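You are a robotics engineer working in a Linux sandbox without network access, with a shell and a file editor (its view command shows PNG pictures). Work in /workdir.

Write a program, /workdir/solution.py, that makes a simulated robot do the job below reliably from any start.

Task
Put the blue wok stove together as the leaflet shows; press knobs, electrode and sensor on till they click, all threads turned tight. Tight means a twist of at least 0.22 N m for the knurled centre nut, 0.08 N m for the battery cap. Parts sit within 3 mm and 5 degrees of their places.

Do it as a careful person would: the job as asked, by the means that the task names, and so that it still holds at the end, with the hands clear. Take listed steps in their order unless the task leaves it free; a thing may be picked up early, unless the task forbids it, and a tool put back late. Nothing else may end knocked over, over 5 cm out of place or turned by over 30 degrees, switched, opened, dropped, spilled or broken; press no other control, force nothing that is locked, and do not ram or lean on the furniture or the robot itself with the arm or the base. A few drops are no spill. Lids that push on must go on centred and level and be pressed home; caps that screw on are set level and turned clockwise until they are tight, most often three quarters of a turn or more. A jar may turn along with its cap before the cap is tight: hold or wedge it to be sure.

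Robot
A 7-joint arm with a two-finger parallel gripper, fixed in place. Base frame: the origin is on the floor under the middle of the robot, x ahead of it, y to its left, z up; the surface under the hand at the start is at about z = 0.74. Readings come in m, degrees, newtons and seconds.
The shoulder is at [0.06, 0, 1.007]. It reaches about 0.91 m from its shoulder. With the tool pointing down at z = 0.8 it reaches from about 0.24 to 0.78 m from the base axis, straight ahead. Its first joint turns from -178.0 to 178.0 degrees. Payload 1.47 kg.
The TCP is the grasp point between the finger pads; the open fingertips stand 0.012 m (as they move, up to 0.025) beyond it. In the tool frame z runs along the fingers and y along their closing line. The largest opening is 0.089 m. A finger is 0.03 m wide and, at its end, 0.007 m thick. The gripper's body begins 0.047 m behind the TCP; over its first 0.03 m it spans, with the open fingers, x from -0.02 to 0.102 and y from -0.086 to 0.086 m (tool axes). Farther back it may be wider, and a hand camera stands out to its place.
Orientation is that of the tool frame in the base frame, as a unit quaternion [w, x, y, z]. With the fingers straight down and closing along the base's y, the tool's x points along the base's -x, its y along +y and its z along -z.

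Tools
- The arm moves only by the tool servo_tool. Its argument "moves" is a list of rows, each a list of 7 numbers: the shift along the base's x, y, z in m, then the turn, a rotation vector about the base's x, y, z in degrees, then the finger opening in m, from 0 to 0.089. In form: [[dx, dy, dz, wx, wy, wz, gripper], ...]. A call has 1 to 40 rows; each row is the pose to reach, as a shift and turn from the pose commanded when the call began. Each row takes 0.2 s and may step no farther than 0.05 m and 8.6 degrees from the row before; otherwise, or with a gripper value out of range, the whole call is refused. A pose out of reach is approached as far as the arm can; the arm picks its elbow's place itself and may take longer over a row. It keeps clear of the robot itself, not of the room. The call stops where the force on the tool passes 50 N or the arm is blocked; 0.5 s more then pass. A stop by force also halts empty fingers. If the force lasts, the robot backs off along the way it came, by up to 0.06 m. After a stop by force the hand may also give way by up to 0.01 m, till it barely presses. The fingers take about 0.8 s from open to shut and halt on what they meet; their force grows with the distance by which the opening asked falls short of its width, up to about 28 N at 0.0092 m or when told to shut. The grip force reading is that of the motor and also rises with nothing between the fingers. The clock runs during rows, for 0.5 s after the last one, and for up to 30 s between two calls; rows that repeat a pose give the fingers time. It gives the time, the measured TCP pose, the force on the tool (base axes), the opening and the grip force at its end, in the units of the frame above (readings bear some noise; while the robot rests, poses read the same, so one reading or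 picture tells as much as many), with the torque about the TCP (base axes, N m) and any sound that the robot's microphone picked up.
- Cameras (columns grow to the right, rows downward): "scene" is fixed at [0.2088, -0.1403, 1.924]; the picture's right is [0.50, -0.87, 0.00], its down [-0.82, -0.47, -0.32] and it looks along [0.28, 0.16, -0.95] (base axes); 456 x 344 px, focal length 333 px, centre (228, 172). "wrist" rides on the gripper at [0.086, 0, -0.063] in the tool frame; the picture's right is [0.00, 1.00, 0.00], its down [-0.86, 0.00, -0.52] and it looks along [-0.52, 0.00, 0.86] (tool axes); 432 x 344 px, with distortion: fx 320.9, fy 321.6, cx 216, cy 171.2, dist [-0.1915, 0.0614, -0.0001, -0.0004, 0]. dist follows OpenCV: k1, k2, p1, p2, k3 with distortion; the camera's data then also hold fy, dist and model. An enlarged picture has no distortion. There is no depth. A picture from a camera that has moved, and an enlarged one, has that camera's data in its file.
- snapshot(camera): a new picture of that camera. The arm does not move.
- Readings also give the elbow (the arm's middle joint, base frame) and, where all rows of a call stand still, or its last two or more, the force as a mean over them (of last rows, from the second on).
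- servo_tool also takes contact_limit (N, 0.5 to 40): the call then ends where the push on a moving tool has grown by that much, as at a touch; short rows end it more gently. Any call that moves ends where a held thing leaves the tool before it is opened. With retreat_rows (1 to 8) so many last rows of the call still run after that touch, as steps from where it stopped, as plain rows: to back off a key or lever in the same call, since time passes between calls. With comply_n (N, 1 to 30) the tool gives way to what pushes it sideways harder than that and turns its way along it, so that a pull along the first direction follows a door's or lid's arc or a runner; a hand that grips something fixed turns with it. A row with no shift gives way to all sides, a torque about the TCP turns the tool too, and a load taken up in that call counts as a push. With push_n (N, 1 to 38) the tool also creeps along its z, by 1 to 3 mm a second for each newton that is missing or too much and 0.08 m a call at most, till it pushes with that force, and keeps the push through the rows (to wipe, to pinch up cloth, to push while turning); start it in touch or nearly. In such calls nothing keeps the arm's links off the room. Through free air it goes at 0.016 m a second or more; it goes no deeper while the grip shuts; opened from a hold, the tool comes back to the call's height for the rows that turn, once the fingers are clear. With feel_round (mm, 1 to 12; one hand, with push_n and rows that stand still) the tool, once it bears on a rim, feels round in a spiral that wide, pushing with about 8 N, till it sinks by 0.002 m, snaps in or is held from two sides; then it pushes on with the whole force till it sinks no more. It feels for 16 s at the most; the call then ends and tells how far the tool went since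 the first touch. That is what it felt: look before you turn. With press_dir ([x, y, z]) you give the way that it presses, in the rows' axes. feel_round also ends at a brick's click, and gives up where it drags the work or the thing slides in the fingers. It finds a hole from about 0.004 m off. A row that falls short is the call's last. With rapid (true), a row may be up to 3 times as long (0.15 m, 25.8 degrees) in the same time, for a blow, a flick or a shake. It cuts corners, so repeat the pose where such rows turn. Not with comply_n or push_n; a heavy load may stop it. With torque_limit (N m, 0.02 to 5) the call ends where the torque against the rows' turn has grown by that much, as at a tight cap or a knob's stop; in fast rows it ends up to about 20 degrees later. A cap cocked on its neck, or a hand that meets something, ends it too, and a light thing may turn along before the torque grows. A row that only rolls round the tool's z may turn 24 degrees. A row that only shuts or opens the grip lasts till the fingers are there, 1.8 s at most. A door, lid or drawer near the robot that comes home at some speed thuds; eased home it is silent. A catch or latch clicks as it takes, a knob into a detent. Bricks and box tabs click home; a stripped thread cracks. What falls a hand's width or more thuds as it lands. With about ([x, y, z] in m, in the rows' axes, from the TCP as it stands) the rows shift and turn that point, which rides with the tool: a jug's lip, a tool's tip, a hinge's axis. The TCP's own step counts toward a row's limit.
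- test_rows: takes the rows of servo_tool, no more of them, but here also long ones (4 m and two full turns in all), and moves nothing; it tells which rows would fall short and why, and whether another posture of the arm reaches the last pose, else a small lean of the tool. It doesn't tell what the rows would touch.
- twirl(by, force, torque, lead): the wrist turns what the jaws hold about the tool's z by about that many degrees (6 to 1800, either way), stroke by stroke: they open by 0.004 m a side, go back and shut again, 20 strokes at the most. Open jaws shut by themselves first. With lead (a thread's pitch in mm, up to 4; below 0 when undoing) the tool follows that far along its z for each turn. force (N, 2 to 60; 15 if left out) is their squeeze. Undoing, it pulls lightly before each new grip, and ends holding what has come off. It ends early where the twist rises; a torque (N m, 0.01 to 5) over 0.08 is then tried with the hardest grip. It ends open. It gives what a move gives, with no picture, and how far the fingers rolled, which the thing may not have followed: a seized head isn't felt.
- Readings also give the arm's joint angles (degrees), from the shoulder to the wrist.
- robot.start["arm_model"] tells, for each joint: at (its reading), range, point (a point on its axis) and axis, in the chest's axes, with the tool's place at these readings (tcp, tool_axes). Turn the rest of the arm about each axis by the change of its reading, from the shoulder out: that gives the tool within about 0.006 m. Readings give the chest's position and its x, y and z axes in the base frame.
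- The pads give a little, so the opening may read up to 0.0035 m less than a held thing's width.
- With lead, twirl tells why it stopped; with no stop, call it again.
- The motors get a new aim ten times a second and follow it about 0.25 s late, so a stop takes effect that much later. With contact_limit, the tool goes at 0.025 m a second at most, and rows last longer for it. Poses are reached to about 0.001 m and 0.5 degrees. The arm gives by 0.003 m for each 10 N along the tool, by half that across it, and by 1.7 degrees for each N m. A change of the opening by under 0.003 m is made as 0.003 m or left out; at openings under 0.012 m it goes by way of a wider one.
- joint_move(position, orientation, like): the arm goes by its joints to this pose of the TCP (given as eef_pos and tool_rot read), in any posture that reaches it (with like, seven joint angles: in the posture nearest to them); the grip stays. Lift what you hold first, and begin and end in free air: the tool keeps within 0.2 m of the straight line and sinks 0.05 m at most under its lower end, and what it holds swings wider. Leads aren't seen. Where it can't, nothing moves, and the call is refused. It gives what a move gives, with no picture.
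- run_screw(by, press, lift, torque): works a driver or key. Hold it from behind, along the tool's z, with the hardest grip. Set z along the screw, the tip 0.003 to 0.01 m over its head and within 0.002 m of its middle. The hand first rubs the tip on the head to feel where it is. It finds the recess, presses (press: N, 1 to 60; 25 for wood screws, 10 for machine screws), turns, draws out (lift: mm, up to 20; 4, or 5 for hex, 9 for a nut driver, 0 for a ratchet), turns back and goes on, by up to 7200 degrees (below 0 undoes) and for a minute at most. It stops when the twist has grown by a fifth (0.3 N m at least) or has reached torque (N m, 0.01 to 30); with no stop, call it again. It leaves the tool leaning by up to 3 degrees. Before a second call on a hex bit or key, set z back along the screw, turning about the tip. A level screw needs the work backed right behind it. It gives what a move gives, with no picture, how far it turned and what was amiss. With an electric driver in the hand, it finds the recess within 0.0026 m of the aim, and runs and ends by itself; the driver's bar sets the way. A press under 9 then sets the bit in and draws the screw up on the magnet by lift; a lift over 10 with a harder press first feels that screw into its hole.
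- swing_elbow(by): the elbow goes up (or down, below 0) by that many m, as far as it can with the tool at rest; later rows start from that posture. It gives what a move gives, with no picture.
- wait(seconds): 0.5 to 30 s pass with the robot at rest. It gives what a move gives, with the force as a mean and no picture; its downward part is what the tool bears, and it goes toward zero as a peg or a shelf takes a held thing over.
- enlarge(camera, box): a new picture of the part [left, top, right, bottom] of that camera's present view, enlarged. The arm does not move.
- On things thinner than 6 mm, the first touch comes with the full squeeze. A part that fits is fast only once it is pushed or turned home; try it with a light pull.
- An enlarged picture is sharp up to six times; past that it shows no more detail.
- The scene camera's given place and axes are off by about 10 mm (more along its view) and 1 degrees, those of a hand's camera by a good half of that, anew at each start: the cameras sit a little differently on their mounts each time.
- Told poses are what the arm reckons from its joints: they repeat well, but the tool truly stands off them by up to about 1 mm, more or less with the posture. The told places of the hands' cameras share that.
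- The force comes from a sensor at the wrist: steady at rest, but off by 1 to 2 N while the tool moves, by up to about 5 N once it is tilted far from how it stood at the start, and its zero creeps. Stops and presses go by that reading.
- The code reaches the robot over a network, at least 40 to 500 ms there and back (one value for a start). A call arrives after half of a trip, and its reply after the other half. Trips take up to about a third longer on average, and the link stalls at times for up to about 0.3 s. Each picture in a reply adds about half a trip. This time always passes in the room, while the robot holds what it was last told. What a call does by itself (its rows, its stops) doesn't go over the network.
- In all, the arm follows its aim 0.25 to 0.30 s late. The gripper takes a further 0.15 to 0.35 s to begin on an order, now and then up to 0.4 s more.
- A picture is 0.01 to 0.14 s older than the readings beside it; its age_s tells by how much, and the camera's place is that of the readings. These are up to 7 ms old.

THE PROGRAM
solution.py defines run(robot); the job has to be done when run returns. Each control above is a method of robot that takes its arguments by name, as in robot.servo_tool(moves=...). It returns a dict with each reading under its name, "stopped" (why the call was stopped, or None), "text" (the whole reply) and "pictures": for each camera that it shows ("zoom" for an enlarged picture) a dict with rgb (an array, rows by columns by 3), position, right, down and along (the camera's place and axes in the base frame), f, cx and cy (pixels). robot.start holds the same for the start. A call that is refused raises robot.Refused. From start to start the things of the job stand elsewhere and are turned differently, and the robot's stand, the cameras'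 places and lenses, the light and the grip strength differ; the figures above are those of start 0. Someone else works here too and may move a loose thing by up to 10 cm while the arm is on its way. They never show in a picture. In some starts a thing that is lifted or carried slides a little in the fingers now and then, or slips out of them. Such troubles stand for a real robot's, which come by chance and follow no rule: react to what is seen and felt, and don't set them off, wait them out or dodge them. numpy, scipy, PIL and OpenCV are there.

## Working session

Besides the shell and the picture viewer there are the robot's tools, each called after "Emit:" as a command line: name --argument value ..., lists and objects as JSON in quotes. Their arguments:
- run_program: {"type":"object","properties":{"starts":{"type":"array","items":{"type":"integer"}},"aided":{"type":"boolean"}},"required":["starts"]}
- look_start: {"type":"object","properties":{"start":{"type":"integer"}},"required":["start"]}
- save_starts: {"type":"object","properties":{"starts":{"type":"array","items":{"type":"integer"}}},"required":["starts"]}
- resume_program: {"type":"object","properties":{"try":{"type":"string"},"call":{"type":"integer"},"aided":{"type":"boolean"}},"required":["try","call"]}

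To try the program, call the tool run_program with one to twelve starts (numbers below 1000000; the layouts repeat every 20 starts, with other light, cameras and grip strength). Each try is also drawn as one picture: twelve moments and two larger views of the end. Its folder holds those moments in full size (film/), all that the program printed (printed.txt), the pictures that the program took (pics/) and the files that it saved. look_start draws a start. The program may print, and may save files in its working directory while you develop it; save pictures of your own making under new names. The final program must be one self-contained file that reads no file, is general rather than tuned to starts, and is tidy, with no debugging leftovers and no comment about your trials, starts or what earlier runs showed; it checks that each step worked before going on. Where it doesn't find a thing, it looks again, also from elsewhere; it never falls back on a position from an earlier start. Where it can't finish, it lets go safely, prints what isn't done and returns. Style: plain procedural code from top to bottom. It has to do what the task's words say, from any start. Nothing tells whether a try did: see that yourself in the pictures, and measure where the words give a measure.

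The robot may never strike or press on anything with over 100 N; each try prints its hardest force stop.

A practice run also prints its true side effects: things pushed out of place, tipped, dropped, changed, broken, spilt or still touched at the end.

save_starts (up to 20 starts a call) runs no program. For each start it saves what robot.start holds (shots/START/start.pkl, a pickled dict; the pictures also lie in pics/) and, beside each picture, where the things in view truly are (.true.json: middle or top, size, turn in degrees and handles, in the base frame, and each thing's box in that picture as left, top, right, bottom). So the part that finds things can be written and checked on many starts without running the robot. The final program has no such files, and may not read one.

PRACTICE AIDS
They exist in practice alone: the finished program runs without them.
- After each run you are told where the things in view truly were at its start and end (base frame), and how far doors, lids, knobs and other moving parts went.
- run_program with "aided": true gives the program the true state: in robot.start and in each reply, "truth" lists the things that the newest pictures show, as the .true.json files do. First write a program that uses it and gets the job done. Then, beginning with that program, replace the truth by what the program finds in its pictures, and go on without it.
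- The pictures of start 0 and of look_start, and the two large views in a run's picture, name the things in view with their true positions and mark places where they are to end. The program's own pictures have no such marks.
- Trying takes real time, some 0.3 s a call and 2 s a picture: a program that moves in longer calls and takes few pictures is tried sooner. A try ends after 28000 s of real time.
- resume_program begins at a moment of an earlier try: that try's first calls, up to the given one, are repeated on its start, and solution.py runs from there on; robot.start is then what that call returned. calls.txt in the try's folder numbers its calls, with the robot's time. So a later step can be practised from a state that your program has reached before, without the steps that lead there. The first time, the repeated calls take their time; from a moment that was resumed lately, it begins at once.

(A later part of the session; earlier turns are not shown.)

```bash
cd /workdir && sed -n 1420,1930p solution.py
```

```text
        rise = spec.entry - spec.seat + 25
        put_costs = [awkwardness(hand, spec.width + spec.play, rise, near_seat) for hand in puts]
        if square:
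            put_costs = np.mean([np.roll(put_costs, n) for n in range(STROKE // 5 + 1)], 0)
        costs = cost + pick_costs[:, None] + put_costs
        if is_flat(name):
            costs[~np.eye(2, dtype=bool)] = np.inf
        if costs.min() < best_cost:
            i, j = np.unravel_index(costs.argmin(), costs.shape)
            best, best_cost = (picks[i], puts[j]), costs.min()
    return best


def free_spots(name):
    """Poses on the table for a part to stand at, first those most clear and in easy reach."""
    thing = state.things[name]
    places = grid(spread(700, 15), spread(700, 15)) + SHOULDER[:2]
    table_top = cv2.convexHull(state.first_places)
    places = places[[cv2.pointPolygonTest(table_top, tuple(place), False) > 0 for place in places]]
    room = cKDTree(cloud_without(name)[:, :2]).query(places)[0] - thing.form.radius
    costs = (3 * np.maximum(90 - room, 0) + np.abs(length(places - SHOULDER[:2]) - 450) / 2
             + length(places - thing.frame[:2, 3]) / 10)
    return [pose((*place, TABLE)) for place in places[np.argsort(costs)[:150]]]


# ---------------------------------------------------------------------------------------------
# Picking up and putting down
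# ---------------------------------------------------------------------------------------------

def look_at(name, margin=10.0):
    thing = state.things[name]
    return look(apply(thing.frame, thing.form.hull), margin)


def lose_sight_of(name):
    """Forget where a thing is, but keep where to look for it first."""
    state.last_seen = state.things.pop(name).frame[:3, 3]


def go_beside(name, frame):
    """Bring the camera to where it sees the face of a support."""
    middle = apply(frame, state.things[name].form.middle)
    hand = min((viewpoint(middle, 230, heading(frame[:3, 0]) + side, 0) for side in (90, -90)),
               key=lambda hand: abs(wrist_roll(hand) - 180) - 2 * min(0, spare_reach(hand)))
    travel(within_reach(hand))


def inspect(name, seat):
    """Measure how a part stands at a seat, where it may lean or ride up; tells if it is there."""
    thing, flat = state.things[name], is_flat(name)
    thing.frame = seat
    shot = look_at(name, 14)
    others = neighbours(name, seat)
    guesses = [seat @ step([0, 0, 0, 0, angle, 0]) for angle in spread(15 if flat else 0, 1)]
    found = []
    for heights in ([0], range(4, 16, 2 if flat else 1)):
        shifts = grid(spread(5 if flat else 3, 1), spread(3, 1), heights) @ seat[:3, :3].T
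        frame = best_pose(thing.form, guesses, [shot], others, shifts)
        frame = fit(thing.form, frame, [shot], (2, 2, 0, 2, 2, 1 if flat else 0), others)
        found.append((frame, agreement(thing.form, frame, [shot], others)[0]))
    home, riding = found
    thing.frame, score = riding if riding[1] > 1.15 * home[1] + 0.02 else home
    return score > 0.25


def inspect_from_behind(name, seat):
    """Take a second look at a part, from the other side."""
    middle = apply(seat, state.things[name].form.middle)
    hands = [viewpoint(middle, 250, hand_yaw(state.hand) + angle, 0) for angle in (180, 120, -120)]
    hand = next(filter(reachable, hands), None)
    return hand is not None and travel(hand) and inspect(name, seat)


def take_hold(name, hand):
    """Come down on a part, see exactly where it is, and shut the fingers on it."""
    thing, spec = state.things[name], spec_of(name)
    grip = inverse(thing.frame) @ hand
    state.asked = pick_opening(spec)
    if is_flat(name) and tilt(thing.frame) < 1:
        go_beside(name, thing.frame)
        if not inspect(name, thing.frame):
            return False
    if not travel(raised(thing.frame @ grip, rise_over(name))):
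        return False
    shot = look_at(name)
    others = neighbours(name, thing.frame)
    if is_flat(name):
        frame = fit(thing.form, thing.frame, [shot], (0, 2, 0, 0, 0, 2), others)
    else:
        yaws = spread(12, 3) if has_toppled(thing.frame) else (0,)
        frame, _ = settle(thing.form, thing.frame, [shot], others, 5, 0.7, yaws)
    score = agreement(thing.form, frame, [shot], others)[0]
    if score < 0.2:
        return False
    thing.frame, hand = frame, frame @ grip
    move_exactly(raised(hand, rise_over(name) - 20))
    move(hand, 4, contact_limit=7)
    if arrived(hand, 3):
        state.slipped = False
        set_opening(0)
        state.shut_on = state.opening
        if holding() and abs(state.opening - spec.width) < 4:
            return True
    let_go(name)
    return False


def let_go(name, play=None):
    spec = spec_of(name)
    set_opening(max(spec.width, state.opening if holding() else 0) + (play or spec.play))
    move(within_reach(raised(state.hand, rise_over(name))), 10)


def pads():
    return state.hand @ pose((0, 0, 15))


def grasp(name, hand):
    """Take hold of a part, and note how it sits in the fingers."""
    if not take_hold(name, hand):
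        lose_sight_of(name)
        return False
    thing = state.things[name]
    state.taken_from = thing.frame
    if is_flat(name):
        in_hand = inverse(state.hand) @ thing.frame
        face = [0, np.sign(in_hand[1, 1]), 0]
        up = in_hand[:3, 2] * [1, 0, 1] / length(in_hand[[0, 2], 2])
        state.in_hand = pose(in_hand[:3, 3] * [1, 0, 1], axes=np.c_[np.cross(face, up), face, up])
    else:
        shot = look_at(name)
        others = neighbours(name, thing.frame)
        dragged = 8 if spec_of(name).wall else 2
        thing.frame, _ = settle(thing.form, thing.frame, [shot], others, dragged, 0.5)
        state.in_hand = inverse(state.hand) @ thing.frame
        seen, _ = fit_held(name, shot, thing.frame)
        state.seen_in_hand = inverse(state.hand) @ seen
    return True


def comes_free(height, force):
    """Lift what is held, unless it is fast; then the hand goes back to where it was."""
    begin = state.hand
    stopped = move(raised(begin, height), height / 7, contact_limit=force)["stopped"]
    fast = holding() and bool(stopped or state.hand[2, 3] < begin[2, 3] + height / 2)
    if fast:
        move(begin, 2, contact_limit=force + 5)
    return not fast


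def still_held(name):
    """Whether a part is still between the fingers."""
    state.things[name].frame = state.hand @ state.in_hand
    if not holding():
        lose_sight_of(name)
    return holding()


def fit_held(name, shot, guess):
    """The pose near a guess, and its agreement, of a part that can slide between the pads."""
    form = state.things[name].form
    others = neighbours(name, guess)
    frame = fit(form, guess, [shot], (3, 1, 3, 1, 3, 1), others, pads(), reaches=(8, 5, 3, 2))
    return frame, float(agreement(form, frame, [shot], others)[0])


def measure_slide(name, view):
    """See how far a part has slid in the fingers since it was last looked at."""
    thing = state.things[name]
    before = state.hand @ state.seen_in_hand
    swung = [pads() @ step([0, 0, 0, 0, angle, 0]) @ inverse(pads()) @ before
             for angle in spread(12, 3)]
    shifts = grid(spread(7, 0.7), [0], np.arange(-4, 15, 0.7)) @ state.hand[:3, :3].T
    thing.frame = best_pose(thing.form, swung, [view], neighbours(name, before), shifts)
    shot = look(np.vstack([apply(frame, thing.form.hull) for frame in (before, thing.frame)]), 8)
    unmoved, slid = fit_held(name, shot, before), fit_held(name, shot, thing.frame)
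    seen = slid[0] if slid[1] > 1.1 * unmoved[1] + 0.02 else unmoved[0]
    slide = inverse(state.hand) @ seen @ inverse(state.seen_in_hand)
    if length((seen - before)[:3, 3]) > 0.8 or length(turn_between(before, seen)) > 0.8:
        state.in_hand, state.seen_in_hand = slide @ state.in_hand, slide @ state.seen_in_hand
    thing.frame = state.hand @ state.in_hand


def stove_from_here(view):
    """The stove's pose as a picture from close by shows it, or None if it has been moved."""
    stove = state.things["stove"]
    others = neighbours("stove", stove.frame)
    nudges = grid(spread(2, 0.5), spread(2, 0.5), [0])
    frame = best_pose(stove.form, [stove.frame], [view], others, nudges)
    frame = fit(stove.form, frame, [view], (1, 1, 0, 0, 0, 0.1), others, pose(state.hand[:3, 3]))
    shifts = grid(spread(105, 3), spread(105, 3), [0])
    scores = agreement(stove.form, frame, [view], others, shifts)
    here, elsewhere = scores[length(shifts) < 1].max(), scores[length(shifts) > 5].max()
    state.stove_in_doubt = here < 1.2 * elsewhere
    return None if state.stove_in_doubt else frame


def feeling_pattern(name, seat):
    """The poses round its seat at which a part is tried in turn, if it meets a rim."""
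    if is_flat(name):
        return [seat @ pose((x - 1, y, 0))
                for y in (0, 2, -2) for x in sorted(spread(15, 3), key=abs)]
    return [seat] * 2 + [pose(radius * towards(hand_yaw(state.hand) + angle)) @ seat
                         for radius in (1.3, 2.6, 3.9) for angle in (0, 180, 90, 270)]


def hand_for(name, seat):
    """The hand's pose that brings a held part to a seat; a round part keeps its turn."""
    if not is_flat(name):
        seat = seat @ pose(yaw=heading((inverse(seat) @ state.hand @ state.in_hand)[:3, 0]))
    return seat @ inverse(state.in_hand)


def off_centre(name):
    """Whether a part sits so askew in the fingers that the wrist cannot turn it on its axis."""
    middle = apply(state.in_hand, state.things[name].form.middle)
    return length(middle[:2]) > 1.5 or tilt(state.in_hand) < 177.5


def carry(name, hand, depth):
    """Take a held part to where it hangs over a seat that lies some depth down."""
    arrived_there = travel(raised(hand, depth + (36 if is_flat(name) else 22)), name)
    return still_held(name) and arrived_there


def lower(name, seat, depth, give=0.0):
    """Let a held part down to a seat, trying all round it if the part meets a rim.

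    The camera sees only the edge of a held support and cannot tell how far it has slid, so that
    counts as seated as soon as its foot is surely under the rim.
    """
    unseen_slide, slack = (28, depth - 2) if is_flat(name) else (0, 2.5)
    for attempt, aim in enumerate(feeling_pattern(name, seat)):
        if attempt and not is_flat(name):
            measure_slide(name, look())
        hand = hand_for(name, aim)
        move_exactly(raised(hand, depth + 3 + unseen_slide))
        for _ in range(2):
            if not holding() or state.hand[2, 3] < hand[2, 3] + give + 2.5:
                break
            move(raised(hand, -4), 2, contact_limit=spec_of(name).touch)
        height = state.hand[2, 3] - hand[2, 3] - give
        if not still_held(name):
            return False
        if height < slack:
            return True
        move(raised(state.hand, hand[2, 3] + depth + 6 + unseen_slide - state.hand[2, 3]), 5)
    return False


def set_down(name, seat, hand):
    """Put a held part on the table or back in its stand, and let go of it."""
    in_stand = seat[2, 3] > TABLE + 4 and not has_toppled(seat)
    if not (grip_unchanged() and carry(name, hand, 22 if in_stand else 6)):
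        if holding():
            ease_down(name, hand)
        return
    if not is_flat(name):
        measure_slide(name, look())
    if not (in_stand and lower(name, seat, 22)) and holding():
        hand = hand_for(name, seat)
        move_exactly(raised(hand, max(10, state.hand[2, 3] - hand[2, 3] - 18)))
        move(raised(hand, -4), 2, contact_limit=spec_of(name).touch)
    if name in state.things and still_held(name):
        let_go(name)
        remember(name, seat)


def ease_down(name, hand):
    """Lower a part that hangs askew in the fingers until it touches, and let go of it there."""
    hanging = 2 * state.things[name].form.radius
    if length((state.hand - hand)[:2, 3]) > 10:
        state.in_hand, state.shut_on = pose((0, 0, hanging)) @ state.in_hand, state.opening
        travel(raised(hand, hanging + 20), name)
    move(raised(state.hand, hand[2, 3] - state.hand[2, 3]), 5, contact_limit=10)
    state.things[name].frame = hand @ state.in_hand
    let_go(name, play=25)
    lose_sight_of(name)


def transfer(name, seat, pick, put):
    """Take a part with the hand at one pose, and set it down at a seat with the hand at another."""
    if grasp(name, pick):
        if not comes_free(35, 15):
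            let_go(name)
        elif still_held(name):
            set_down(name, seat, put)


def bring_nearer(name):
    """Move a part to where the hand can take it squarely."""
    spot = free_spots(name)[0]
    hands = plan(name, spot, cants=(0, 3, -3, 5, -5))
    if hands:
        transfer(name, spot, *hands)


def hand_on_table(name, frame, side, lean):
    """The hand's pose on a toppled part, with the fingertips' lowest point just over the table."""
    spec, hand = spec_of(name), pose(axes=hand_axes(heading(frame[:3, 2]) + side, lean))
    x, y, _ = apply(frame, [0, 0, np.mean(spec.band)])
    lowest = apply(hand, [-16 * np.sign(lean), 0, fingertips(spec.width)])
    return pose([x, y, TABLE + 1.5] - lowest) @ hand


def stand_up(name):
    """Stand a toppled part up, with the hand leaning in over its top from the robot's side.

    A part that does not lie right for this is first laid down so that it does.
    """
    frame, spots, cloud = state.things[name].frame, free_spots(name), cloud_without(name)

    def cost(*hands):
        return sum(awkwardness(hand, pick_opening(spec_of(name)), 45, cloud) for hand in hands)

    def best_way(picks, seats):
        ways = [(seat, pick, seat @ inverse(frame) @ pick) for pick in picks for seat in seats]
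        way = min(ways, key=lambda way: cost(*way[1:]))
        return way if np.isfinite(cost(*way[1:])) else None

    way = None
    if abs(wrap(heading(frame[:3, 2]) - bearing(frame[:3, 3]))) > 150:
        upright = raised(seat_of(name), spec_of(name).give) if name in SOCKETS else spots[0]
        way = best_way([hand_on_table(name, frame, 0, lean) for lean in (45, 51, 57)],
                       [upright @ pose(yaw=yaw) for yaw in range(0, 360, 10)])
    if way is None:
        laid = [pose((*spot[:2, 3], 0), bearing(spot[:3, 3]) + 180) @ on_its_side(name)
                for spot in spots]
        way = best_way([hand_on_table(name, frame, side, lean)
                        for side in (0, 180) for lean in (0, 15, -15, 30)],
                       [min(laid, key=lambda seat: cost(hand_on_table(name, seat, 0, 51)))])
    if way:
        transfer(name, *way)


# ---------------------------------------------------------------------------------------------
# Fitting and fastening
# ---------------------------------------------------------------------------------------------

def put_on_stove(name, hand):
    """Set a held part on its place; it is still held afterwards, unless it has slipped out."""
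    spec = spec_of(name)
    depth = spec.entry - spec.seat
    if not carry(name, hand, depth):
        state.stove_in_doubt = grip_unchanged()
        return False
    view = look()
    stove = stove_from_here(view)
    if stove is None:
        return False
    if not is_flat(name):
        measure_slide(name, view)
    if name in TIGHT and off_centre(name):
        return False
    return lower(name, stove @ PLACES[name], depth, spec.give)


def push_till_click(forces):
    """Push straight down, harder each time, until the part clicks home."""
    begin = state.hand
    for attempt, force in enumerate(forces):
        if not state.clicked:
            if attempt:
                move(raised(begin, 2), 5)
            move(raised(begin, -32), 0.9 if attempt else 1.5, contact_limit=force)
    return state.clicked


def upright_hands(place, opening):
    """The poses all round of a hand that points straight down with its fingertips at a place."""
    return [raised(pose(place, yaw, DOWN), fingertips(opening)) for yaw in range(0, 360, 5)]


def press_knob(name):
    """Press a knob home with the tips of the shut fingers."""
    thing = state.things[name]
    cloud = cloud_near(thing.frame, name)
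    hand = min(upright_hands(apply(thing.frame, [0, 0, thing.form.height]), 0),
               key=lambda hand: awkwardness(raised(hand, -3), 0, 30, cloud))
    set_opening(0)
    return travel(raised(hand, 8)) and push_till_click((36, 40))


def start_thread(name):
    """Turn a held nut or cap under a light push, until a pull shows that its thread has taken."""
    begin = state.hand
    for _ in range(3):
        move(state.hand @ pose(yaw=STROKE), push_n=4, torque_limit=TIGHT[name])
        if not comes_free(7, 9):
            return True
        move_exactly(raised(begin, 2))
    return False


def screw_tight(name):
    """Turn a held nut or cap clockwise, stroke by stroke, until it twice resists the full twist."""
    spec, begin = spec_of(name), state.hand
    if not start_thread(name):
        return False
    begin = raised(begin, state.hand[2, 3] - begin[2, 3])
    left = max(0, apply(state.hand, state.in_hand[:3, 3])[2] - seat_of(name)[2, 3])
    turned_by, stops = 0.0, 0
    for _ in range(round(360 * spec.give / PITCH / STROKE) + 8):
        set_opening(spec.width + spec.play)
        move_exactly(raised(begin, -min(PITCH * turned_by / 360, left)))
        reply = note(state.robot.twirl(by=STROKE, force=20, torque=TIGHT[name], lead=PITCH))
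        turned_by += wrap(hand_yaw(begin) - hand_yaw(state.hand))
        stops = stops + 1 if "torque" in (reply["stopped"] or "") else 0
        if stops == 2:
            break
    set_opening(spec.width + spec.play)
    return stops == 2


def sits_right(name):
    """Look at a part that has been let go, and tell whether it is at its place."""
    thing = state.things[name]
    if is_flat(name):
        go_beside(name, seat_of(name))
    stove = stove_from_here(look())
    seat = seat_of(name) if stove is None else stove @ PLACES[name]
    if not (inspect(name, seat) or inspect_from_behind(name, seat)):
        lose_sight_of(name)
        return False
    gap = apply(thing.frame, thing.form.middle) - apply(seat, thing.form.middle)
    upright = tilt(thing.frame) < (2 if is_flat(name) else 3.5)
    return length(gap[:2]) < 2.7 and abs(gap[2]) < 3 and upright


def fasten(name):
    """Let go of a part that has been put on, after making it fast in its own way."""
    state.clicked = False
    if name in TIGHT:
        fast = screw_tight(name)
    else:
        fast = name not in SOCKETS or push_till_click((25, 35))
    if not fast and holding():
        return False
    let_go(name)
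    if kind_of(name) == "knob":
        fast = press_knob(name)
        move(raised(state.hand, 25), 10)
        set_opening(60)
    if fast and (name in SOCKETS or kind_of(name) == "knob"):
        state.things[name].frame = seat_of(name)
        return True
    return sits_right(name) and fast


def fit_part(name):
    """One attempt at taking a part, putting it on the stove and fastening it there."""
    if (state.stove_in_doubt and not find_stove_again()) or not locate(name):
        return False
    if has_toppled(state.things[name].frame):
        stand_up(name)
        return False
    hands = plan(name, seat_of(name), square=name in TIGHT)
    if hands is None:
        bring_nearer(name)
        return False
    if not grasp(name, hands[0]):
        return False
    if comes_free(35, 15):
        placed = still_held(name) and put_on_stove(name, hands[1])
    else:
        placed = length((state.taken_from - seat_of(name))[:2, 3]) < 4
    if placed and fasten(name):
        return True
    if holding() and grip_unchanged() and not comes_free(35, 15):
        let_go(name)
    elif name in state.things and state.asked == 0 and still_held(name):
        set_down(name, state.taken_from, hands[0])
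    return False


def assemble():
    """Fit the parts in the leaflet's order, as far as that succeeds."""
    for name in PLACES:
        if not any(fit_part(name) for _ in range(ATTEMPTS)):
            return
        state.fitted.append(name)


def withdraw():
    """Put down whatever is still held, and take the hand clear."""
    if holding():
        move(raised(state.hand, TABLE + 25 - state.hand[2, 3]), 5, contact_limit=8)
        set_opening(state.opening + 8)
    rise_clear()


def start_up(robot):
    state.robot, state.things, state.fitted = robot, {}, []
    state.offset, state.calibration, state.asked = np.zeros(3), np.eye(4), WIDE_OPEN
    state.last_seen = None
    state.stove_in_doubt = state.clicked = state.slipped = False
    wrist = robot.start["pictures"]["wrist"]
    state.picture_size, state.focal = np.array(wrist["rgb"].shape[1::-1], float), wrist["f"]
    note(robot.start)


def run(robot):
    start_up(robot)
    try:
        if look_over_table():
            assemble()
    except robot.Refused as refusal:
        print("The robot refused a call:", refusal)
    withdraw()
    undone = [name for name in PLACES if name not in state.fitted]
    print("Not done: " + ", ".join(undone) if undone else "The stove is put together.")
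```

Emit:
run_program --starts '[103,104,105,106,107,108,109,111,112,113,114,115]'

```text
start 103: the program ran to its end; ended at 1198 s after 611 calls; force stops 0; side effects: none; picture: runs/030_start103/film.png
truly, at the start (base frame, m): wok stove body middle [0.524, 0.022, 0.792], turned -91.0 degrees; drip pan middle [0.426, 0.228, 0.749], turned -90.0 degrees; air collar middle [0.536, 0.182, 0.749], turned -29.0 degrees; burner body middle [0.602, -0.19, 0.754], turned -79.0 degrees; large flame ring middle [0.399, 0.415, 0.753], turned 73.0 degrees; small flame ring middle [0.745, 0.196, 0.75], turned -65.0 degrees; burner cap middle [0.793, -0.224, 0.748], turned 2.0 degrees; wind shield middle [0.635, 0.384, 0.77], turned 161.0 degrees; igniter battery middle [0.743, -0.274, 0.765], turned -174.0 degrees; pan support middle [0.618, -0.294, 0.803], turned -2.0 degrees; pan support middle [0.617, -0.33, 0.803], turned -2.0 degrees; pan support middle [0.616, -0.366, 0.803], turned -2.0 degrees; pan support middle [0.614, -0.402, 0.803], turned -2.0 degrees; knurled centre nut middle [0.367, -0.155, 0.75], turned 8.0 degrees; spark electrode middle [0.488, -0.28, 0.776], turned -99.0 degrees; flame sensor middle [0.48, -0.33, 0.776], turned -99.0 degrees
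truly, at the end (base frame, m): wok stove body middle [0.524, 0.022, 0.792], turned -91.0 degrees; wind shield middle [0.55, 0.023, 0.81], turned 110.0 degrees; pan support middle [0.619, 0.089, 0.831], turned 44.0 degrees; pan support middle [0.618, -0.047, 0.831], turned -46.0 degrees; pan support middle [0.483, 0.091, 0.831], turned 134.0 degrees; pan support middle [0.481, -0.045, 0.831], turned -136.0 degrees; battery cap middle [0.394, -0.061, 0.821], turned 114.0 degrees; valve knob middle [0.397, 0.11, 0.797], turned 80.0 degrees; valve knob middle [0.396, 0.054, 0.797], turned 48.0 degrees; valve knob middle [0.395, -0.002, 0.797], turned 32.0 degrees
The stove is put together.

start 104: the program ran to its end; ended at 1279 s after 583 calls; force stops 0; side effects: none; picture: runs/030_start104/film.png
truly, at the start (base frame, m): wok stove body middle [0.401, -0.296, 0.792], turned -133.0 degrees; drip pan middle [0.466, -0.056, 0.749], turned 129.0 degrees; air collar middle [0.563, -0.211, 0.749], turned 122.0 degrees; burner body middle [0.266, -0.464, 0.754], turned 138.0 degrees; large flame ring middle [0.655, 0.13, 0.753], turned -60.0 degrees; small flame ring middle [0.643, -0.094, 0.75], turned 38.0 degrees; burner cap middle [0.36, -0.541, 0.748], turned 32.0 degrees; wind shield middle [0.835, -0.169, 0.77], turned -48.0 degrees; igniter battery middle [0.331, -0.689, 0.765], turned 9.0 degrees; pan support middle [0.219, -0.564, 0.803], turned -47.0 degrees; pan support middle [0.193, -0.589, 0.803], turned -47.0 degrees; pan support middle [0.166, -0.613, 0.803], turned -47.0 degrees; pan support middle [0.14, -0.638, 0.803], turned -47.0 degrees; knurled centre nut middle [0.084, -0.552, 0.75], turned 108.0 degrees; spark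 electrode middle [0.136, -0.306, 0.776], turned -123.0 degrees; flame sensor middle [0.109, -0.348, 0.776], turned -123.0 degrees
truly, at the end (base frame, m): wok stove body middle [0.401, -0.296, 0.792], turned -133.0 degrees; drip pan middle [0.419, -0.313, 0.795], turned 111.0 degrees; burner body middle [0.421, -0.314, 0.821], turned 160.0 degrees; large flame ring middle [0.421, -0.313, 0.832], turned -62.0 degrees; small flame ring middle [0.42, -0.314, 0.833], turned -80.0 degrees; burner cap middle [0.421, -0.314, 0.857], turned 49.0 degrees; wind shield middle [0.42, -0.313, 0.81], turned -16.0 degrees; pan support middle [0.517, -0.31, 0.831], turned 2.0 degrees; pan support middle [0.424, -0.41, 0.831], turned -88.0 degrees; pan support middle [0.416, -0.217, 0.831], turned 92.0 degrees; pan support middle [0.324, -0.318, 0.831], turned -178.0 degrees; battery cap middle [0.248, -0.272, 0.821], turned 124.0 degrees; valve knob middle [0.288, -0.228, 0.797], turned 62.0 degrees; valve knob middle [0.326, -0.187, 0.797], turned 56.0 degrees; valve knob middle [0.364, -0.146, 0.797], turned -102.0 degrees; pin block middle [0.109, -0.348, 0.75], turned -123.0 degrees
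The stove is put together.

start 105: the program ran to its end; ended at 1367 s after 628 calls; force stops 0; side effects: none; picture: runs/030_start105/film.png
truly, at the start (base frame, m): wok stove body middle [0.484, 0.03, 0.792], turned -90.0 degrees; drip pan middle [0.363, 0.255, 0.749], turned -87.0 degrees; air collar middle [0.492, 0.243, 0.749], turned 53.0 degrees; burner body middle [0.564, -0.192, 0.754], turned -166.0 degrees; large flame ring middle [0.352, 0.486, 0.753], turned 96.0 degrees; small flame ring middle [0.558, 0.259, 0.75], turned 92.0 degrees; burner cap middle [0.44, -0.153, 0.748], turned -173.0 degrees; wind shield middle [0.601, 0.478, 0.77], turned 120.0 degrees; igniter battery middle [0.773, -0.303, 0.765], turned 152.0 degrees; pan support middle [0.546, -0.355, 0.803], turned -8.0 degrees; pan support middle [0.541, -0.391, 0.803], turned -8.0 degrees; pan support middle [0.536, -0.426, 0.803], turned -8.0 degrees; pan support middle [0.531, -0.462, 0.803], turned -8.0 degrees; knurled centre nut middle [0.407, -0.422, 0.75], turned 28.0 degrees; battery cap middle [0.503, -0.526, 0.757], turned 25.0 degrees; valve knob middle [0.332, -0.161, 0.751], turned 33.0 degrees
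truly, at the end (base frame, m): wok stove body middle [0.484, 0.03, 0.792], turned -90.0 degrees; drip pan middle [0.509, 0.03, 0.795], turned -109.0 degrees; burner body middle [0.51, 0.03, 0.821], turned -142.0 degrees; large flame ring middle [0.509, 0.03, 0.832], turned 115.0 degrees; small flame ring middle [0.51, 0.031, 0.833], turned 62.0 degrees; wind shield middle [0.511, 0.029, 0.81], turned 75.0 degrees; pan support middle [0.579, 0.098, 0.831], turned 45.0 degrees; pan support middle [0.578, -0.038, 0.831], turned -45.0 degrees; pan support middle [0.442, 0.098, 0.831], turned 135.0 degrees; pan support middle [0.442, -0.039, 0.831], turned -135.0 degrees; battery cap middle [0.355, -0.056, 0.821], turned 123.0 degrees; valve knob middle [0.355, 0.115, 0.797], turned 119.0 degrees; valve knob middle [0.355, 0.003, 0.797], turned -105.0 degrees; valve knob middle [0.355, 0.059, 0.797], turned -164.0 degrees
The stove is put together.

start 106: the program ran to its end; ended at 1151 s after 582 calls; force stops 0; side effects: none; picture: runs/030_start106/film.png
truly, at the start (base frame, m): wok stove body middle [0.465, -0.284, 0.792], turned -141.0 degrees; drip pan middle [0.521, 0.002, 0.749], turned -131.0 degrees; air collar middle [0.61, -0.078, 0.749], turned -127.0 degrees; burner body middle [0.317, -0.482, 0.754], turned -145.0 degrees; large flame ring middle [0.681, 0.116, 0.753], turned -153.0 degrees; small flame ring middle [0.633, -0.173, 0.75], turned -101.0 degrees; burner cap middle [0.284, -0.153, 0.748], turned -130.0 degrees; wind shield middle [0.82, -0.095, 0.77], turned -114.0 degrees; pan support middle [0.284, -0.612, 0.803], turned -60.0 degrees; pan support middle [0.253, -0.63, 0.803], turned -60.0 degrees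; pan support middle [0.222, -0.648, 0.803], turned -60.0 degrees; pan support middle [0.191, -0.666, 0.803], turned -60.0 degrees; battery cap middle [0.017, -0.406, 0.757], turned -175.0 degrees; valve knob middle [0.187, -0.529, 0.751], turned 107.0 degrees; valve knob middle [0.186, -0.26, 0.751], turned -144.0 degrees
truly, at the end (base frame, m): wok stove body middle [0.465, -0.284, 0.792], turned -141.0 degrees; drip pan middle [0.48, -0.303, 0.795], turned -168.0 degrees; burner body middle [0.482, -0.304, 0.821], turned -121.0 degrees; large flame ring middle [0.482, -0.304, 0.832], turned -169.0 degrees; small flame ring middle [0.481, -0.304, 0.833], turned -102.0 degrees; burner cap middle [0.48, -0.303, 0.857], turned -132.0 degrees; wind shield middle [0.482, -0.303, 0.81], turned -81.0 degrees; pan support middle [0.577, -0.315, 0.831], turned -6.0 degrees; pan support middle [0.471, -0.4, 0.831], turned -97.0 degrees; pan support middle [0.385, -0.293, 0.831], turned 173.0 degrees; battery cap middle [0.317, -0.236, 0.821], turned -84.0 degrees; valve knob middle [0.363, -0.2, 0.797], turned -180.0 degrees; valve knob middle [0.407, -0.165, 0.797], turned 179.0 degrees; valve knob middle [0.451, -0.13, 0.797], turned 35.0 degrees
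The stove is put together.

start 107: the program ran to its end; ended at 1194 s after 589 calls; force stops 0; side effects: none; picture: runs/030_start107/film.png
truly, at the start (base frame, m): wok stove body middle [0.455, 0.032, 0.792], turned -89.0 degrees; drip pan middle [0.344, 0.257, 0.749], turned -102.0 degrees; air collar middle [0.52, 0.2, 0.749], turned 27.0 degrees; burner body middle [0.552, -0.195, 0.754], turned -78.0 degrees; large flame ring middle [0.357, 0.502, 0.753], turned -164.0 degrees; small flame ring middle [0.664, 0.215, 0.75], turned 6.0 degrees; burner cap middle [0.446, -0.413, 0.748], turned -136.0 degrees; wind shield middle [0.557, 0.417, 0.77], turned -96.0 degrees; igniter battery middle [0.712, -0.352, 0.765], turned -124.0 degrees; pan support middle [0.555, -0.35, 0.803], turned 18.0 degrees; pan support middle [0.566, -0.384, 0.803], turned 18.0 degrees; pan support middle [0.577, -0.418, 0.803], turned 18.0 degrees; pan support middle [0.589, -0.453, 0.803], turned 18.0 degrees; knurled centre nut middle [0.377, -0.435, 0.75], turned 126.0 degrees; battery cap middle [0.333, -0.361, 0.757], turned 79.0 degrees; valve knob middle [0.355, -0.141, 0.751], turned 37.0 degrees
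truly, at the end (base frame, m): wok stove body middle [0.455, 0.032, 0.792], turned -89.0 degrees; drip pan middle [0.481, 0.032, 0.795], turned -126.0 degrees; burner body middle [0.48, 0.032, 0.821], turned -52.0 degrees; large flame ring middle [0.48, 0.033, 0.832], turned 119.0 degrees; small flame ring middle [0.481, 0.032, 0.833], turned -109.0 degrees; burner cap middle [0.481, 0.033, 0.857], turned -30.0 degrees; wind shield middle [0.48, 0.033, 0.81], turned -149.0 degrees; pan support middle [0.551, -0.034, 0.831], turned -44.0 degrees; pan support middle [0.411, 0.1, 0.831], turned 136.0 degrees; pan support middle [0.413, -0.037, 0.831], turned -134.0 degrees; battery cap middle [0.327, -0.057, 0.821], turned -177.0 degrees; valve knob middle [0.325, 0.058, 0.797], turned 33.0 degrees; valve knob middle [0.324, 0.114, 0.797], turned 61.0 degrees; valve knob middle [0.326, 0.002, 0.797], turned -25.0 degrees; pin block middle [0.417, -0.269, 0.75], turned -94.0 degrees
The stove is put together.

start 108: the program ran to its end; ended at 1283 s after 587 calls; force stops 0; side effects: none; picture: runs/030_start108/film.png
truly, at the start (base frame, m): wok stove body middle [0.399, -0.286, 0.792], turned -135.0 degrees; drip pan middle [0.507, -0.081, 0.749], turned -139.0 degrees; air collar middle [0.489, 0.051, 0.749], turned 135.0 degrees; burner body middle [0.307, -0.49, 0.754], turned -143.0 degrees; large flame ring middle [0.616, 0.126, 0.753], turned -93.0 degrees; small flame ring middle [0.573, -0.22, 0.75], turned -132.0 degrees; burner cap middle [0.324, -0.714, 0.748], turned 167.0 degrees; wind shield middle [0.77, -0.128, 0.77], turned 31.0 degrees; igniter battery middle [0.14, -0.351, 0.765], turned -67.0 degrees; pan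 support middle [0.2, -0.546, 0.803], turned -38.0 degrees; pan support middle [0.178, -0.574, 0.803], turned -38.0 degrees; pan support middle [0.156, -0.602, 0.803], turned -38.0 degrees; pan support middle [0.134, -0.631, 0.803], turned -38.0 degrees; knurled centre nut middle [0.022, -0.671, 0.75], turned -115.0 degrees; spark electrode middle [0.053, -0.43, 0.776], turned -98.0 degrees; flame sensor middle [0.046, -0.479, 0.776], turned -98.0 degrees
truly, at the end (base frame, m): wok stove body middle [0.399, -0.286, 0.792], turned -135.0 degrees; burner body middle [0.418, -0.304, 0.821], turned -118.0 degrees; large flame ring middle [0.418, -0.304, 0.832], turned -138.0 degrees; small flame ring middle [0.418, -0.304, 0.833], turned 173.0 degrees; burner cap middle [0.418, -0.303, 0.857], turned -162.0 degrees; wind shield middle [0.418, -0.304, 0.81], turned -9.0 degrees; pan support middle [0.514, -0.303, 0.831], turned 0.0 degrees; pan support middle [0.417, -0.4, 0.831], turned -90.0 degrees; pan support middle [0.417, -0.208, 0.831], turned 90.0 degrees; pan support middle [0.321, -0.304, 0.831], turned 180.0 degrees; battery cap middle [0.247, -0.255, 0.821], turned 45.0 degrees; valve knob middle [0.328, -0.174, 0.797], turned 23.0 degrees; valve knob middle [0.368, -0.134, 0.797], turned 36.0 degrees; valve knob middle [0.289, -0.213, 0.797], turned 127.0 degrees
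The stove is put together.

start 109: the program ran to its end; ended at 1226 s after 592 calls; force stops 0; side effects: none; picture: runs/030_start109/film.png
truly, at the start (base frame, m): wok stove body middle [0.525, 0.074, 0.792], turned -89.0 degrees; drip pan middle [0.415, 0.311, 0.749], turned -82.0 degrees; air collar middle [0.66, 0.241, 0.749], turned 76.0 degrees; burner body middle [0.662, -0.135, 0.754], turned -2.0 degrees; large flame ring middle [0.434, 0.479, 0.753], turned 108.0 degrees; small flame ring middle [0.574, 0.249, 0.75], turned 109.0 degrees; burner cap middle [0.496, -0.171, 0.748], turned 51.0 degrees; wind shield middle [0.673, 0.454, 0.77], turned -19.0 degrees; igniter battery middle [0.373, -0.1, 0.765], turned -117.0 degrees; pan support middle [0.663, -0.282, 0.803], turned 11.0 degrees; pan support middle [0.67, -0.317, 0.803], turned 11.0 degrees; pan support middle [0.677, -0.353, 0.803], turned 11.0 degrees; pan support middle [0.684, -0.388, 0.803], turned 11.0 degrees; knurled centre nut middle [0.398, -0.403, 0.75], turned -66.0 degrees; spark electrode middle [0.552, -0.264, 0.776], turned -88.0 degrees; flame sensor middle [0.554, -0.313, 0.776], turned -88.0 degrees
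truly, at the end (base frame, m): wok stove body middle [0.525, 0.074, 0.792], turned -89.0 degrees; drip pan middle [0.551, 0.074, 0.795], turned -106.0 degrees; burner body middle [0.551, 0.075, 0.821], turned 23.0 degrees; large flame ring middle [0.552, 0.074, 0.832], turned 140.0 degrees; small flame ring middle [0.551, 0.075, 0.833], turned 30.0 degrees; burner cap middle [0.552, 0.075, 0.857], turned 82.0 degrees; wind shield middle [0.55, 0.075, 0.81], turned -34.0 degrees; pan support middle [0.621, 0.008, 0.831], turned -44.0 degrees; pan support middle [0.482, 0.142, 0.831], turned 136.0 degrees; pan support middle [0.483, 0.006, 0.831], turned -134.0 degrees; battery cap middle [0.397, -0.013, 0.821], turned 173.0 degrees; valve knob middle [0.396, 0.102, 0.797], turned -54.0 degrees; valve knob middle [0.396, 0.046, 0.797], turned -18.0 degrees; valve knob middle [0.395, 0.158, 0.797], turned -63.0 degrees
The stove is put together.

start 111: the program ran to its end; ended at 1216 s after 601 calls; force stops 0; side effects: none; picture: runs/030_start111/film.png
truly, at the start (base frame, m): wok stove body middle [0.434, -0.321, 0.792], turned -135.0 degrees; drip pan middle [0.527, -0.114, 0.749], turned -140.0 degrees; air collar middle [0.413, -0.082, 0.749], turned 131.0 degrees; burner body middle [0.399, -0.714, 0.754], turned -40.0 degrees; large flame ring middle [0.654, 0.115, 0.753], turned 38.0 degrees; small flame ring middle [0.613, -0.214, 0.75], turned -140.0 degrees; burner cap middle [0.256, -0.381, 0.748], turned -104.0 degrees; wind shield middle [0.787, -0.15, 0.77], turned -132.0 degrees; igniter battery middle [0.077, -0.668, 0.765], turned -65.0 degrees; pan support middle [0.257, -0.612, 0.803], turned -45.0 degrees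; pan support middle [0.232, -0.638, 0.803], turned -45.0 degrees; pan support middle [0.206, -0.663, 0.803], turned -45.0 degrees; pan support middle [0.181, -0.689, 0.803], turned -45.0 degrees; knurled centre nut middle [0.126, -0.756, 0.75], turned 39.0 degrees; battery cap middle [0.176, -0.495, 0.757], turned 81.0 degrees; valve knob middle [0.356, -0.554, 0.751], turned -140.0 degrees
truly, at the end (base frame, m): wok stove body middle [0.434, -0.321, 0.792], turned -135.0 degrees; drip pan middle [0.452, -0.34, 0.795], turned -155.0 degrees; burner body middle [0.452, -0.34, 0.821], turned -17.0 degrees; large flame ring middle [0.452, -0.34, 0.832], turned -6.0 degrees; burner cap middle [0.453, -0.34, 0.857], turned -39.0 degrees; wind shield middle [0.453, -0.339, 0.81], turned -158.0 degrees; pan support middle [0.453, -0.436, 0.831], turned -90.0 degrees; pan support middle [0.452, -0.243, 0.831], turned 90.0 degrees; pan support middle [0.356, -0.34, 0.831], turned 180.0 degrees; battery cap middle [0.282, -0.291, 0.821], turned 160.0 degrees; valve knob middle [0.324, -0.249, 0.797], turned -74.0 degrees; valve knob middle [0.363, -0.209, 0.797], turned 77.0 degrees; valve knob middle [0.403, -0.17, 0.797], turned -72.0 degrees; pin block middle [0.103, -0.434, 0.75], turned -117.0 degrees
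The stove is put together.

start 112: the program ran to its end; ended at 1221 s after 580 calls; force stops 0; side effects: none; picture: runs/030_start112/film.png
truly, at the start (base frame, m): wok stove body middle [0.508, 0.027, 0.792], turned -89.0 degrees; drip pan middle [0.363, 0.259, 0.749], turned -87.0 degrees; air collar middle [0.54, 0.225, 0.749], turned 48.0 degrees; burner body middle [0.558, -0.182, 0.754], turned -87.0 degrees; large flame ring middle [0.39, 0.473, 0.753], turned 147.0 degrees; small flame ring middle [0.627, 0.22, 0.75], turned -74.0 degrees; burner cap middle [0.47, -0.322, 0.748], turned -100.0 degrees; wind shield middle [0.697, 0.439, 0.77], turned 46.0 degrees; igniter battery middle [0.427, -0.134, 0.765], turned 163.0 degrees; pan support middle [0.619, -0.301, 0.803], turned -8.0 degrees; pan support middle [0.614, -0.337, 0.803], turned -8.0 degrees; pan support middle [0.609, -0.373, 0.803], turned -8.0 degrees; pan support middle [0.604, -0.408, 0.803], turned -8.0 degrees; knurled centre nut middle [0.423, -0.181, 0.75], turned -116.0 degrees; spark electrode middle [0.383, -0.28, 0.776], turned -92.0 degrees; flame sensor middle [0.381, -0.33, 0.776], turned -92.0 degrees
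truly, at the end (base frame, m): wok stove body middle [0.508, 0.027, 0.792], turned -89.0 degrees; drip pan middle [0.535, 0.027, 0.795], turned -110.0 degrees; burner body middle [0.534, 0.028, 0.821], turned -66.0 degrees; large flame ring middle [0.535, 0.027, 0.832], turned 149.0 degrees; small flame ring middle [0.534, 0.027, 0.833], turned -63.0 degrees; burner cap middle [0.535, 0.027, 0.857], turned -34.0 degrees; wind shield middle [0.536, 0.028, 0.81], turned 42.0 degrees; pan support middle [0.601, 0.097, 0.831], turned 46.0 degrees; pan support middle [0.604, -0.04, 0.831], turned -44.0 degrees; pan support middle [0.464, 0.094, 0.831], turned 136.0 degrees; pan support middle [0.468, -0.043, 0.831], turned -134.0 degrees; battery cap middle [0.381, -0.062, 0.821], turned -102.0 degrees; valve knob middle [0.377, 0.109, 0.797], turned -7.0 degrees; valve knob middle [0.379, 0.053, 0.797], turned -2.0 degrees; valve knob middle [0.38, -0.003, 0.797], turned 98.0 degrees
The stove is put together.

start 113: the program ran to its end; ended at 1397 s after 595 calls; force stops 0; side effects: none; picture: runs/030_start113/film.png
truly, at the start (base frame, m): wok stove body middle [0.5, 0.043, 0.792], turned -92.0 degrees; drip pan middle [0.401, 0.283, 0.749], turned -97.0 degrees; air collar middle [0.507, 0.259, 0.749], turned -89.0 degrees; burner body middle [0.565, -0.172, 0.754], turned -6.0 degrees; large flame ring middle [0.353, 0.445, 0.753], turned -81.0 degrees; small flame ring middle [0.602, 0.25, 0.75], turned -48.0 degrees; burner cap middle [0.409, -0.158, 0.748], turned 75.0 degrees; wind shield middle [0.674, 0.466, 0.77], turned -29.0 degrees; pan support middle [0.706, -0.295, 0.803], turned -31.0 degrees; pan support middle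 [0.687, -0.326, 0.803], turned -31.0 degrees; pan support middle [0.669, -0.357, 0.803], turned -31.0 degrees; pan support middle [0.65, -0.388, 0.803], turned -31.0 degrees; knurled centre nut middle [0.278, -0.013, 0.75], turned -73.0 degrees; battery cap middle [0.334, -0.307, 0.757], turned 87.0 degrees; valve knob middle [0.323, -0.157, 0.751], turned -164.0 degrees; valve knob middle [0.533, -0.418, 0.751], turned 7.0 degrees
truly, at the end (base frame, m): wok stove body middle [0.5, 0.043, 0.792], turned -92.0 degrees; drip pan middle [0.526, 0.042, 0.795], turned -124.0 degrees; burner body middle [0.526, 0.041, 0.821], turned 17.0 degrees; large flame ring middle [0.526, 0.041, 0.832], turned -67.0 degrees; small flame ring middle [0.526, 0.041, 0.833], turned -75.0 degrees; burner cap middle [0.526, 0.042, 0.857], turned 103.0 degrees; wind shield middle [0.527, 0.041, 0.81], turned -41.0 degrees; pan support middle [0.456, -0.024, 0.831], turned -137.0 degrees; pan support middle [0.46, 0.112, 0.831], turned 133.0 degrees; pan support middle [0.597, 0.107, 0.831], turned 43.0 degrees; pan support middle [0.593, -0.029, 0.831], turned -47.0 degrees; battery cap middle [0.368, -0.039, 0.821], turned -178.0 degrees; valve knob middle [0.37, 0.02, 0.797], turned -85.0 degrees; valve knob middle [0.374, 0.132, 0.797], turned 100.0 degrees; valve knob middle [0.372, 0.076, 0.797], turned -51.0 degrees
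The stove is put together.

start 114: the program ran to its end; ended at 1368 s after 585 calls; force stops 0; side effects: none; picture: runs/030_start114/film.png
truly, at the start (base frame, m): wok stove body middle [0.484, 0.23, 0.792], turned -90.0 degrees; drip pan middle [0.357, 0.447, 0.749], turned -84.0 degrees; air collar middle [0.693, 0.309, 0.749], turned -2.0 degrees; burner body middle [0.546, 0.016, 0.754], turned -105.0 degrees; large flame ring middle [0.379, 0.605, 0.753], turned 177.0 degrees; small flame ring middle [0.493, 0.465, 0.75], turned -82.0 degrees; burner cap middle [0.388, 0.037, 0.748], turned -168.0 degrees; wind shield middle [0.693, 0.61, 0.77], turned 174.0 degrees; igniter battery middle [0.688, 0.117, 0.765], turned 48.0 degrees; pan support middle [0.67, -0.109, 0.803], turned 7.0 degrees; pan support middle [0.674, -0.145, 0.803], turned 7.0 degrees; pan support middle [0.678, -0.18, 0.803], turned 7.0 degrees; pan support middle [0.682, -0.216, 0.803], turned 7.0 degrees; knurled centre nut middle [0.689, 0.182, 0.75], turned -16.0 degrees; spark electrode middle [0.412, -0.045, 0.776], turned -82.0 degrees; flame sensor middle [0.419, -0.094, 0.776], turned -82.0 degrees
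truly, at the end (base frame, m): wok stove body middle [0.484, 0.23, 0.792], turned -90.0 degrees; drip pan middle [0.51, 0.229, 0.795], turned -114.0 degrees; burner body middle [0.511, 0.23, 0.821], turned -81.0 degrees; large flame ring middle [0.511, 0.229, 0.832], turned 98.0 degrees; small flame ring middle [0.51, 0.23, 0.833], turned -117.0 degrees; burner cap middle [0.51, 0.23, 0.857], turned -138.0 degrees; wind shield middle [0.51, 0.23, 0.81], turned 145.0 degrees; pan support middle [0.578, 0.298, 0.831], turned 45.0 degrees; pan support middle [0.578, 0.161, 0.831], turned -45.0 degrees; pan support middle [0.441, 0.298, 0.831], turned 135.0 degrees; pan support middle [0.442, 0.162, 0.831], turned -135.0 degrees; flame sensor middle [0.51, 0.152, 0.82], turned 26.0 degrees; battery cap middle [0.355, 0.144, 0.821], turned 33.0 degrees; valve knob middle [0.355, 0.315, 0.797], turned 92.0 degrees; valve knob middle [0.355, 0.259, 0.797], turned -22.0 degrees; valve knob middle [0.355, 0.203, 0.797], turned 38.0 degrees
The stove is put together.

start 115: the program ran to its end; ended at 1124 s after 590 calls; force stops 0; side effects: none; picture: runs/030_start115/film.png
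truly, at the start (base frame, m): wok stove body middle [0.464, 0.017, 0.792], turned -88.0 degrees; drip pan middle [0.412, 0.305, 0.749], turned -107.0 degrees; air collar middle [0.526, 0.257, 0.749], turned -4.0 degrees; burner body middle [0.544, -0.191, 0.754], turned -91.0 degrees; large flame ring middle [0.361, 0.502, 0.753], turned -37.0 degrees; small flame ring middle [0.596, 0.198, 0.75], turned 79.0 degrees; burner cap middle [0.36, -0.161, 0.748], turned -154.0 degrees; wind shield middle [0.674, 0.425, 0.77], turned -10.0 degrees; pan support middle [0.637, -0.289, 0.803], turned 6.0 degrees; pan support middle [0.641, -0.324, 0.803], turned 6.0 degrees; pan support middle [0.645, -0.36, 0.803], turned 6.0 degrees; pan support middle [0.649, -0.396, 0.803], turned 6.0 degrees; knurled centre nut middle [0.541, -0.478, 0.75], turned -39.0 degrees; battery cap middle [0.311, -0.319, 0.757], turned -28.0 degrees; valve knob middle [0.505, -0.309, 0.751], turned 25.0 degrees; valve knob middle [0.385, -0.471, 0.751], turned 126.0 degrees
truly, at the end (base frame, m): wok stove body middle [0.464, 0.017, 0.792], turned -88.0 degrees; drip pan middle [0.49, 0.017, 0.795], turned -129.0 degrees; burner body middle [0.49, 0.018, 0.821], turned -66.0 degrees; large flame ring middle [0.49, 0.018, 0.832], turned -40.0 degrees; small flame ring middle [0.49, 0.017, 0.833], turned 91.0 degrees; burner cap middle [0.49, 0.017, 0.857], turned -102.0 degrees; wind shield middle [0.489, 0.018, 0.81], turned -34.0 degrees; pan support middle [0.556, 0.088, 0.831], turned 47.0 degrees; pan support middle [0.561, -0.049, 0.831], turned -43.0 degrees; pan support middle [0.42, 0.084, 0.831], turned 137.0 degrees; pan support middle [0.424, -0.053, 0.831], turned -133.0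 degrees; battery cap middle [0.338, -0.073, 0.821], turned 63.0 degrees; valve knob middle [0.332, 0.097, 0.797], turned 113.0 degrees; valve knob middle [0.334, 0.042, 0.797], turned 121.0 degrees; valve knob middle [0.336, -0.014, 0.797], turned 49.0 degrees; pin block middle [0.386, -0.324, 0.75], turned -75.0 degrees
The stove is put together.
```

```bash
cd /workdir && ls runs/030_start103 runs/030_start103/film | head -40; sed -n 1,5p runs/030_start103/calls.txt | cut -c1-300; grep -n -i "twirl" runs/030_start103/calls.txt | cut -c1-260 | tail -12; grep -c -i -E "click|snap" runs/030_start*/calls.txt
```

```text
runs/030_start103:
calls.txt
film
film.png
pics
printed.txt
solution.py

runs/030_start103/film:
00_0s.png
01_74s.png
02_99s.png
03_150s.png
04_208s.png
05_268s.png
06_385s.png
07_489s.png
08_683s.png
09_946s.png
10_1050s.png
11_1198s.png
1 0.8 s servo_tool
2 0.9 s snapshot
3 4.2 s joint_move
4 4.3 s enlarge
5 4.5 s enlarge
181:181 369.5 s twirl
186:186 384.6 s twirl
191:191 400.3 s twirl
196:196 421.4 s twirl
201:201 439.8 s twirl
502:502 964.6 s twirl
507:507 980.0 s twirl
512:512 995.5 s twirl
517:517 1010.6 s twirl
522:522 1026.2 s twirl
525:525 1045.3 s twirl
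530:530 1062.4 s twirl
runs/030_start103/calls.txt:1
runs/030_start104/calls.txt:1
runs/030_start105/calls.txt:1
runs/030_start106/calls.txt:1
runs/030_start107/calls.txt:1
runs/030_start108/calls.txt:1
runs/030_start109/calls.txt:1
runs/030_start111/calls.txt:1
runs/030_start112/calls.txt:1
runs/030_start113/calls.txt:1
runs/030_start114/calls.txt:1
runs/030_start115/calls.txt:1
```

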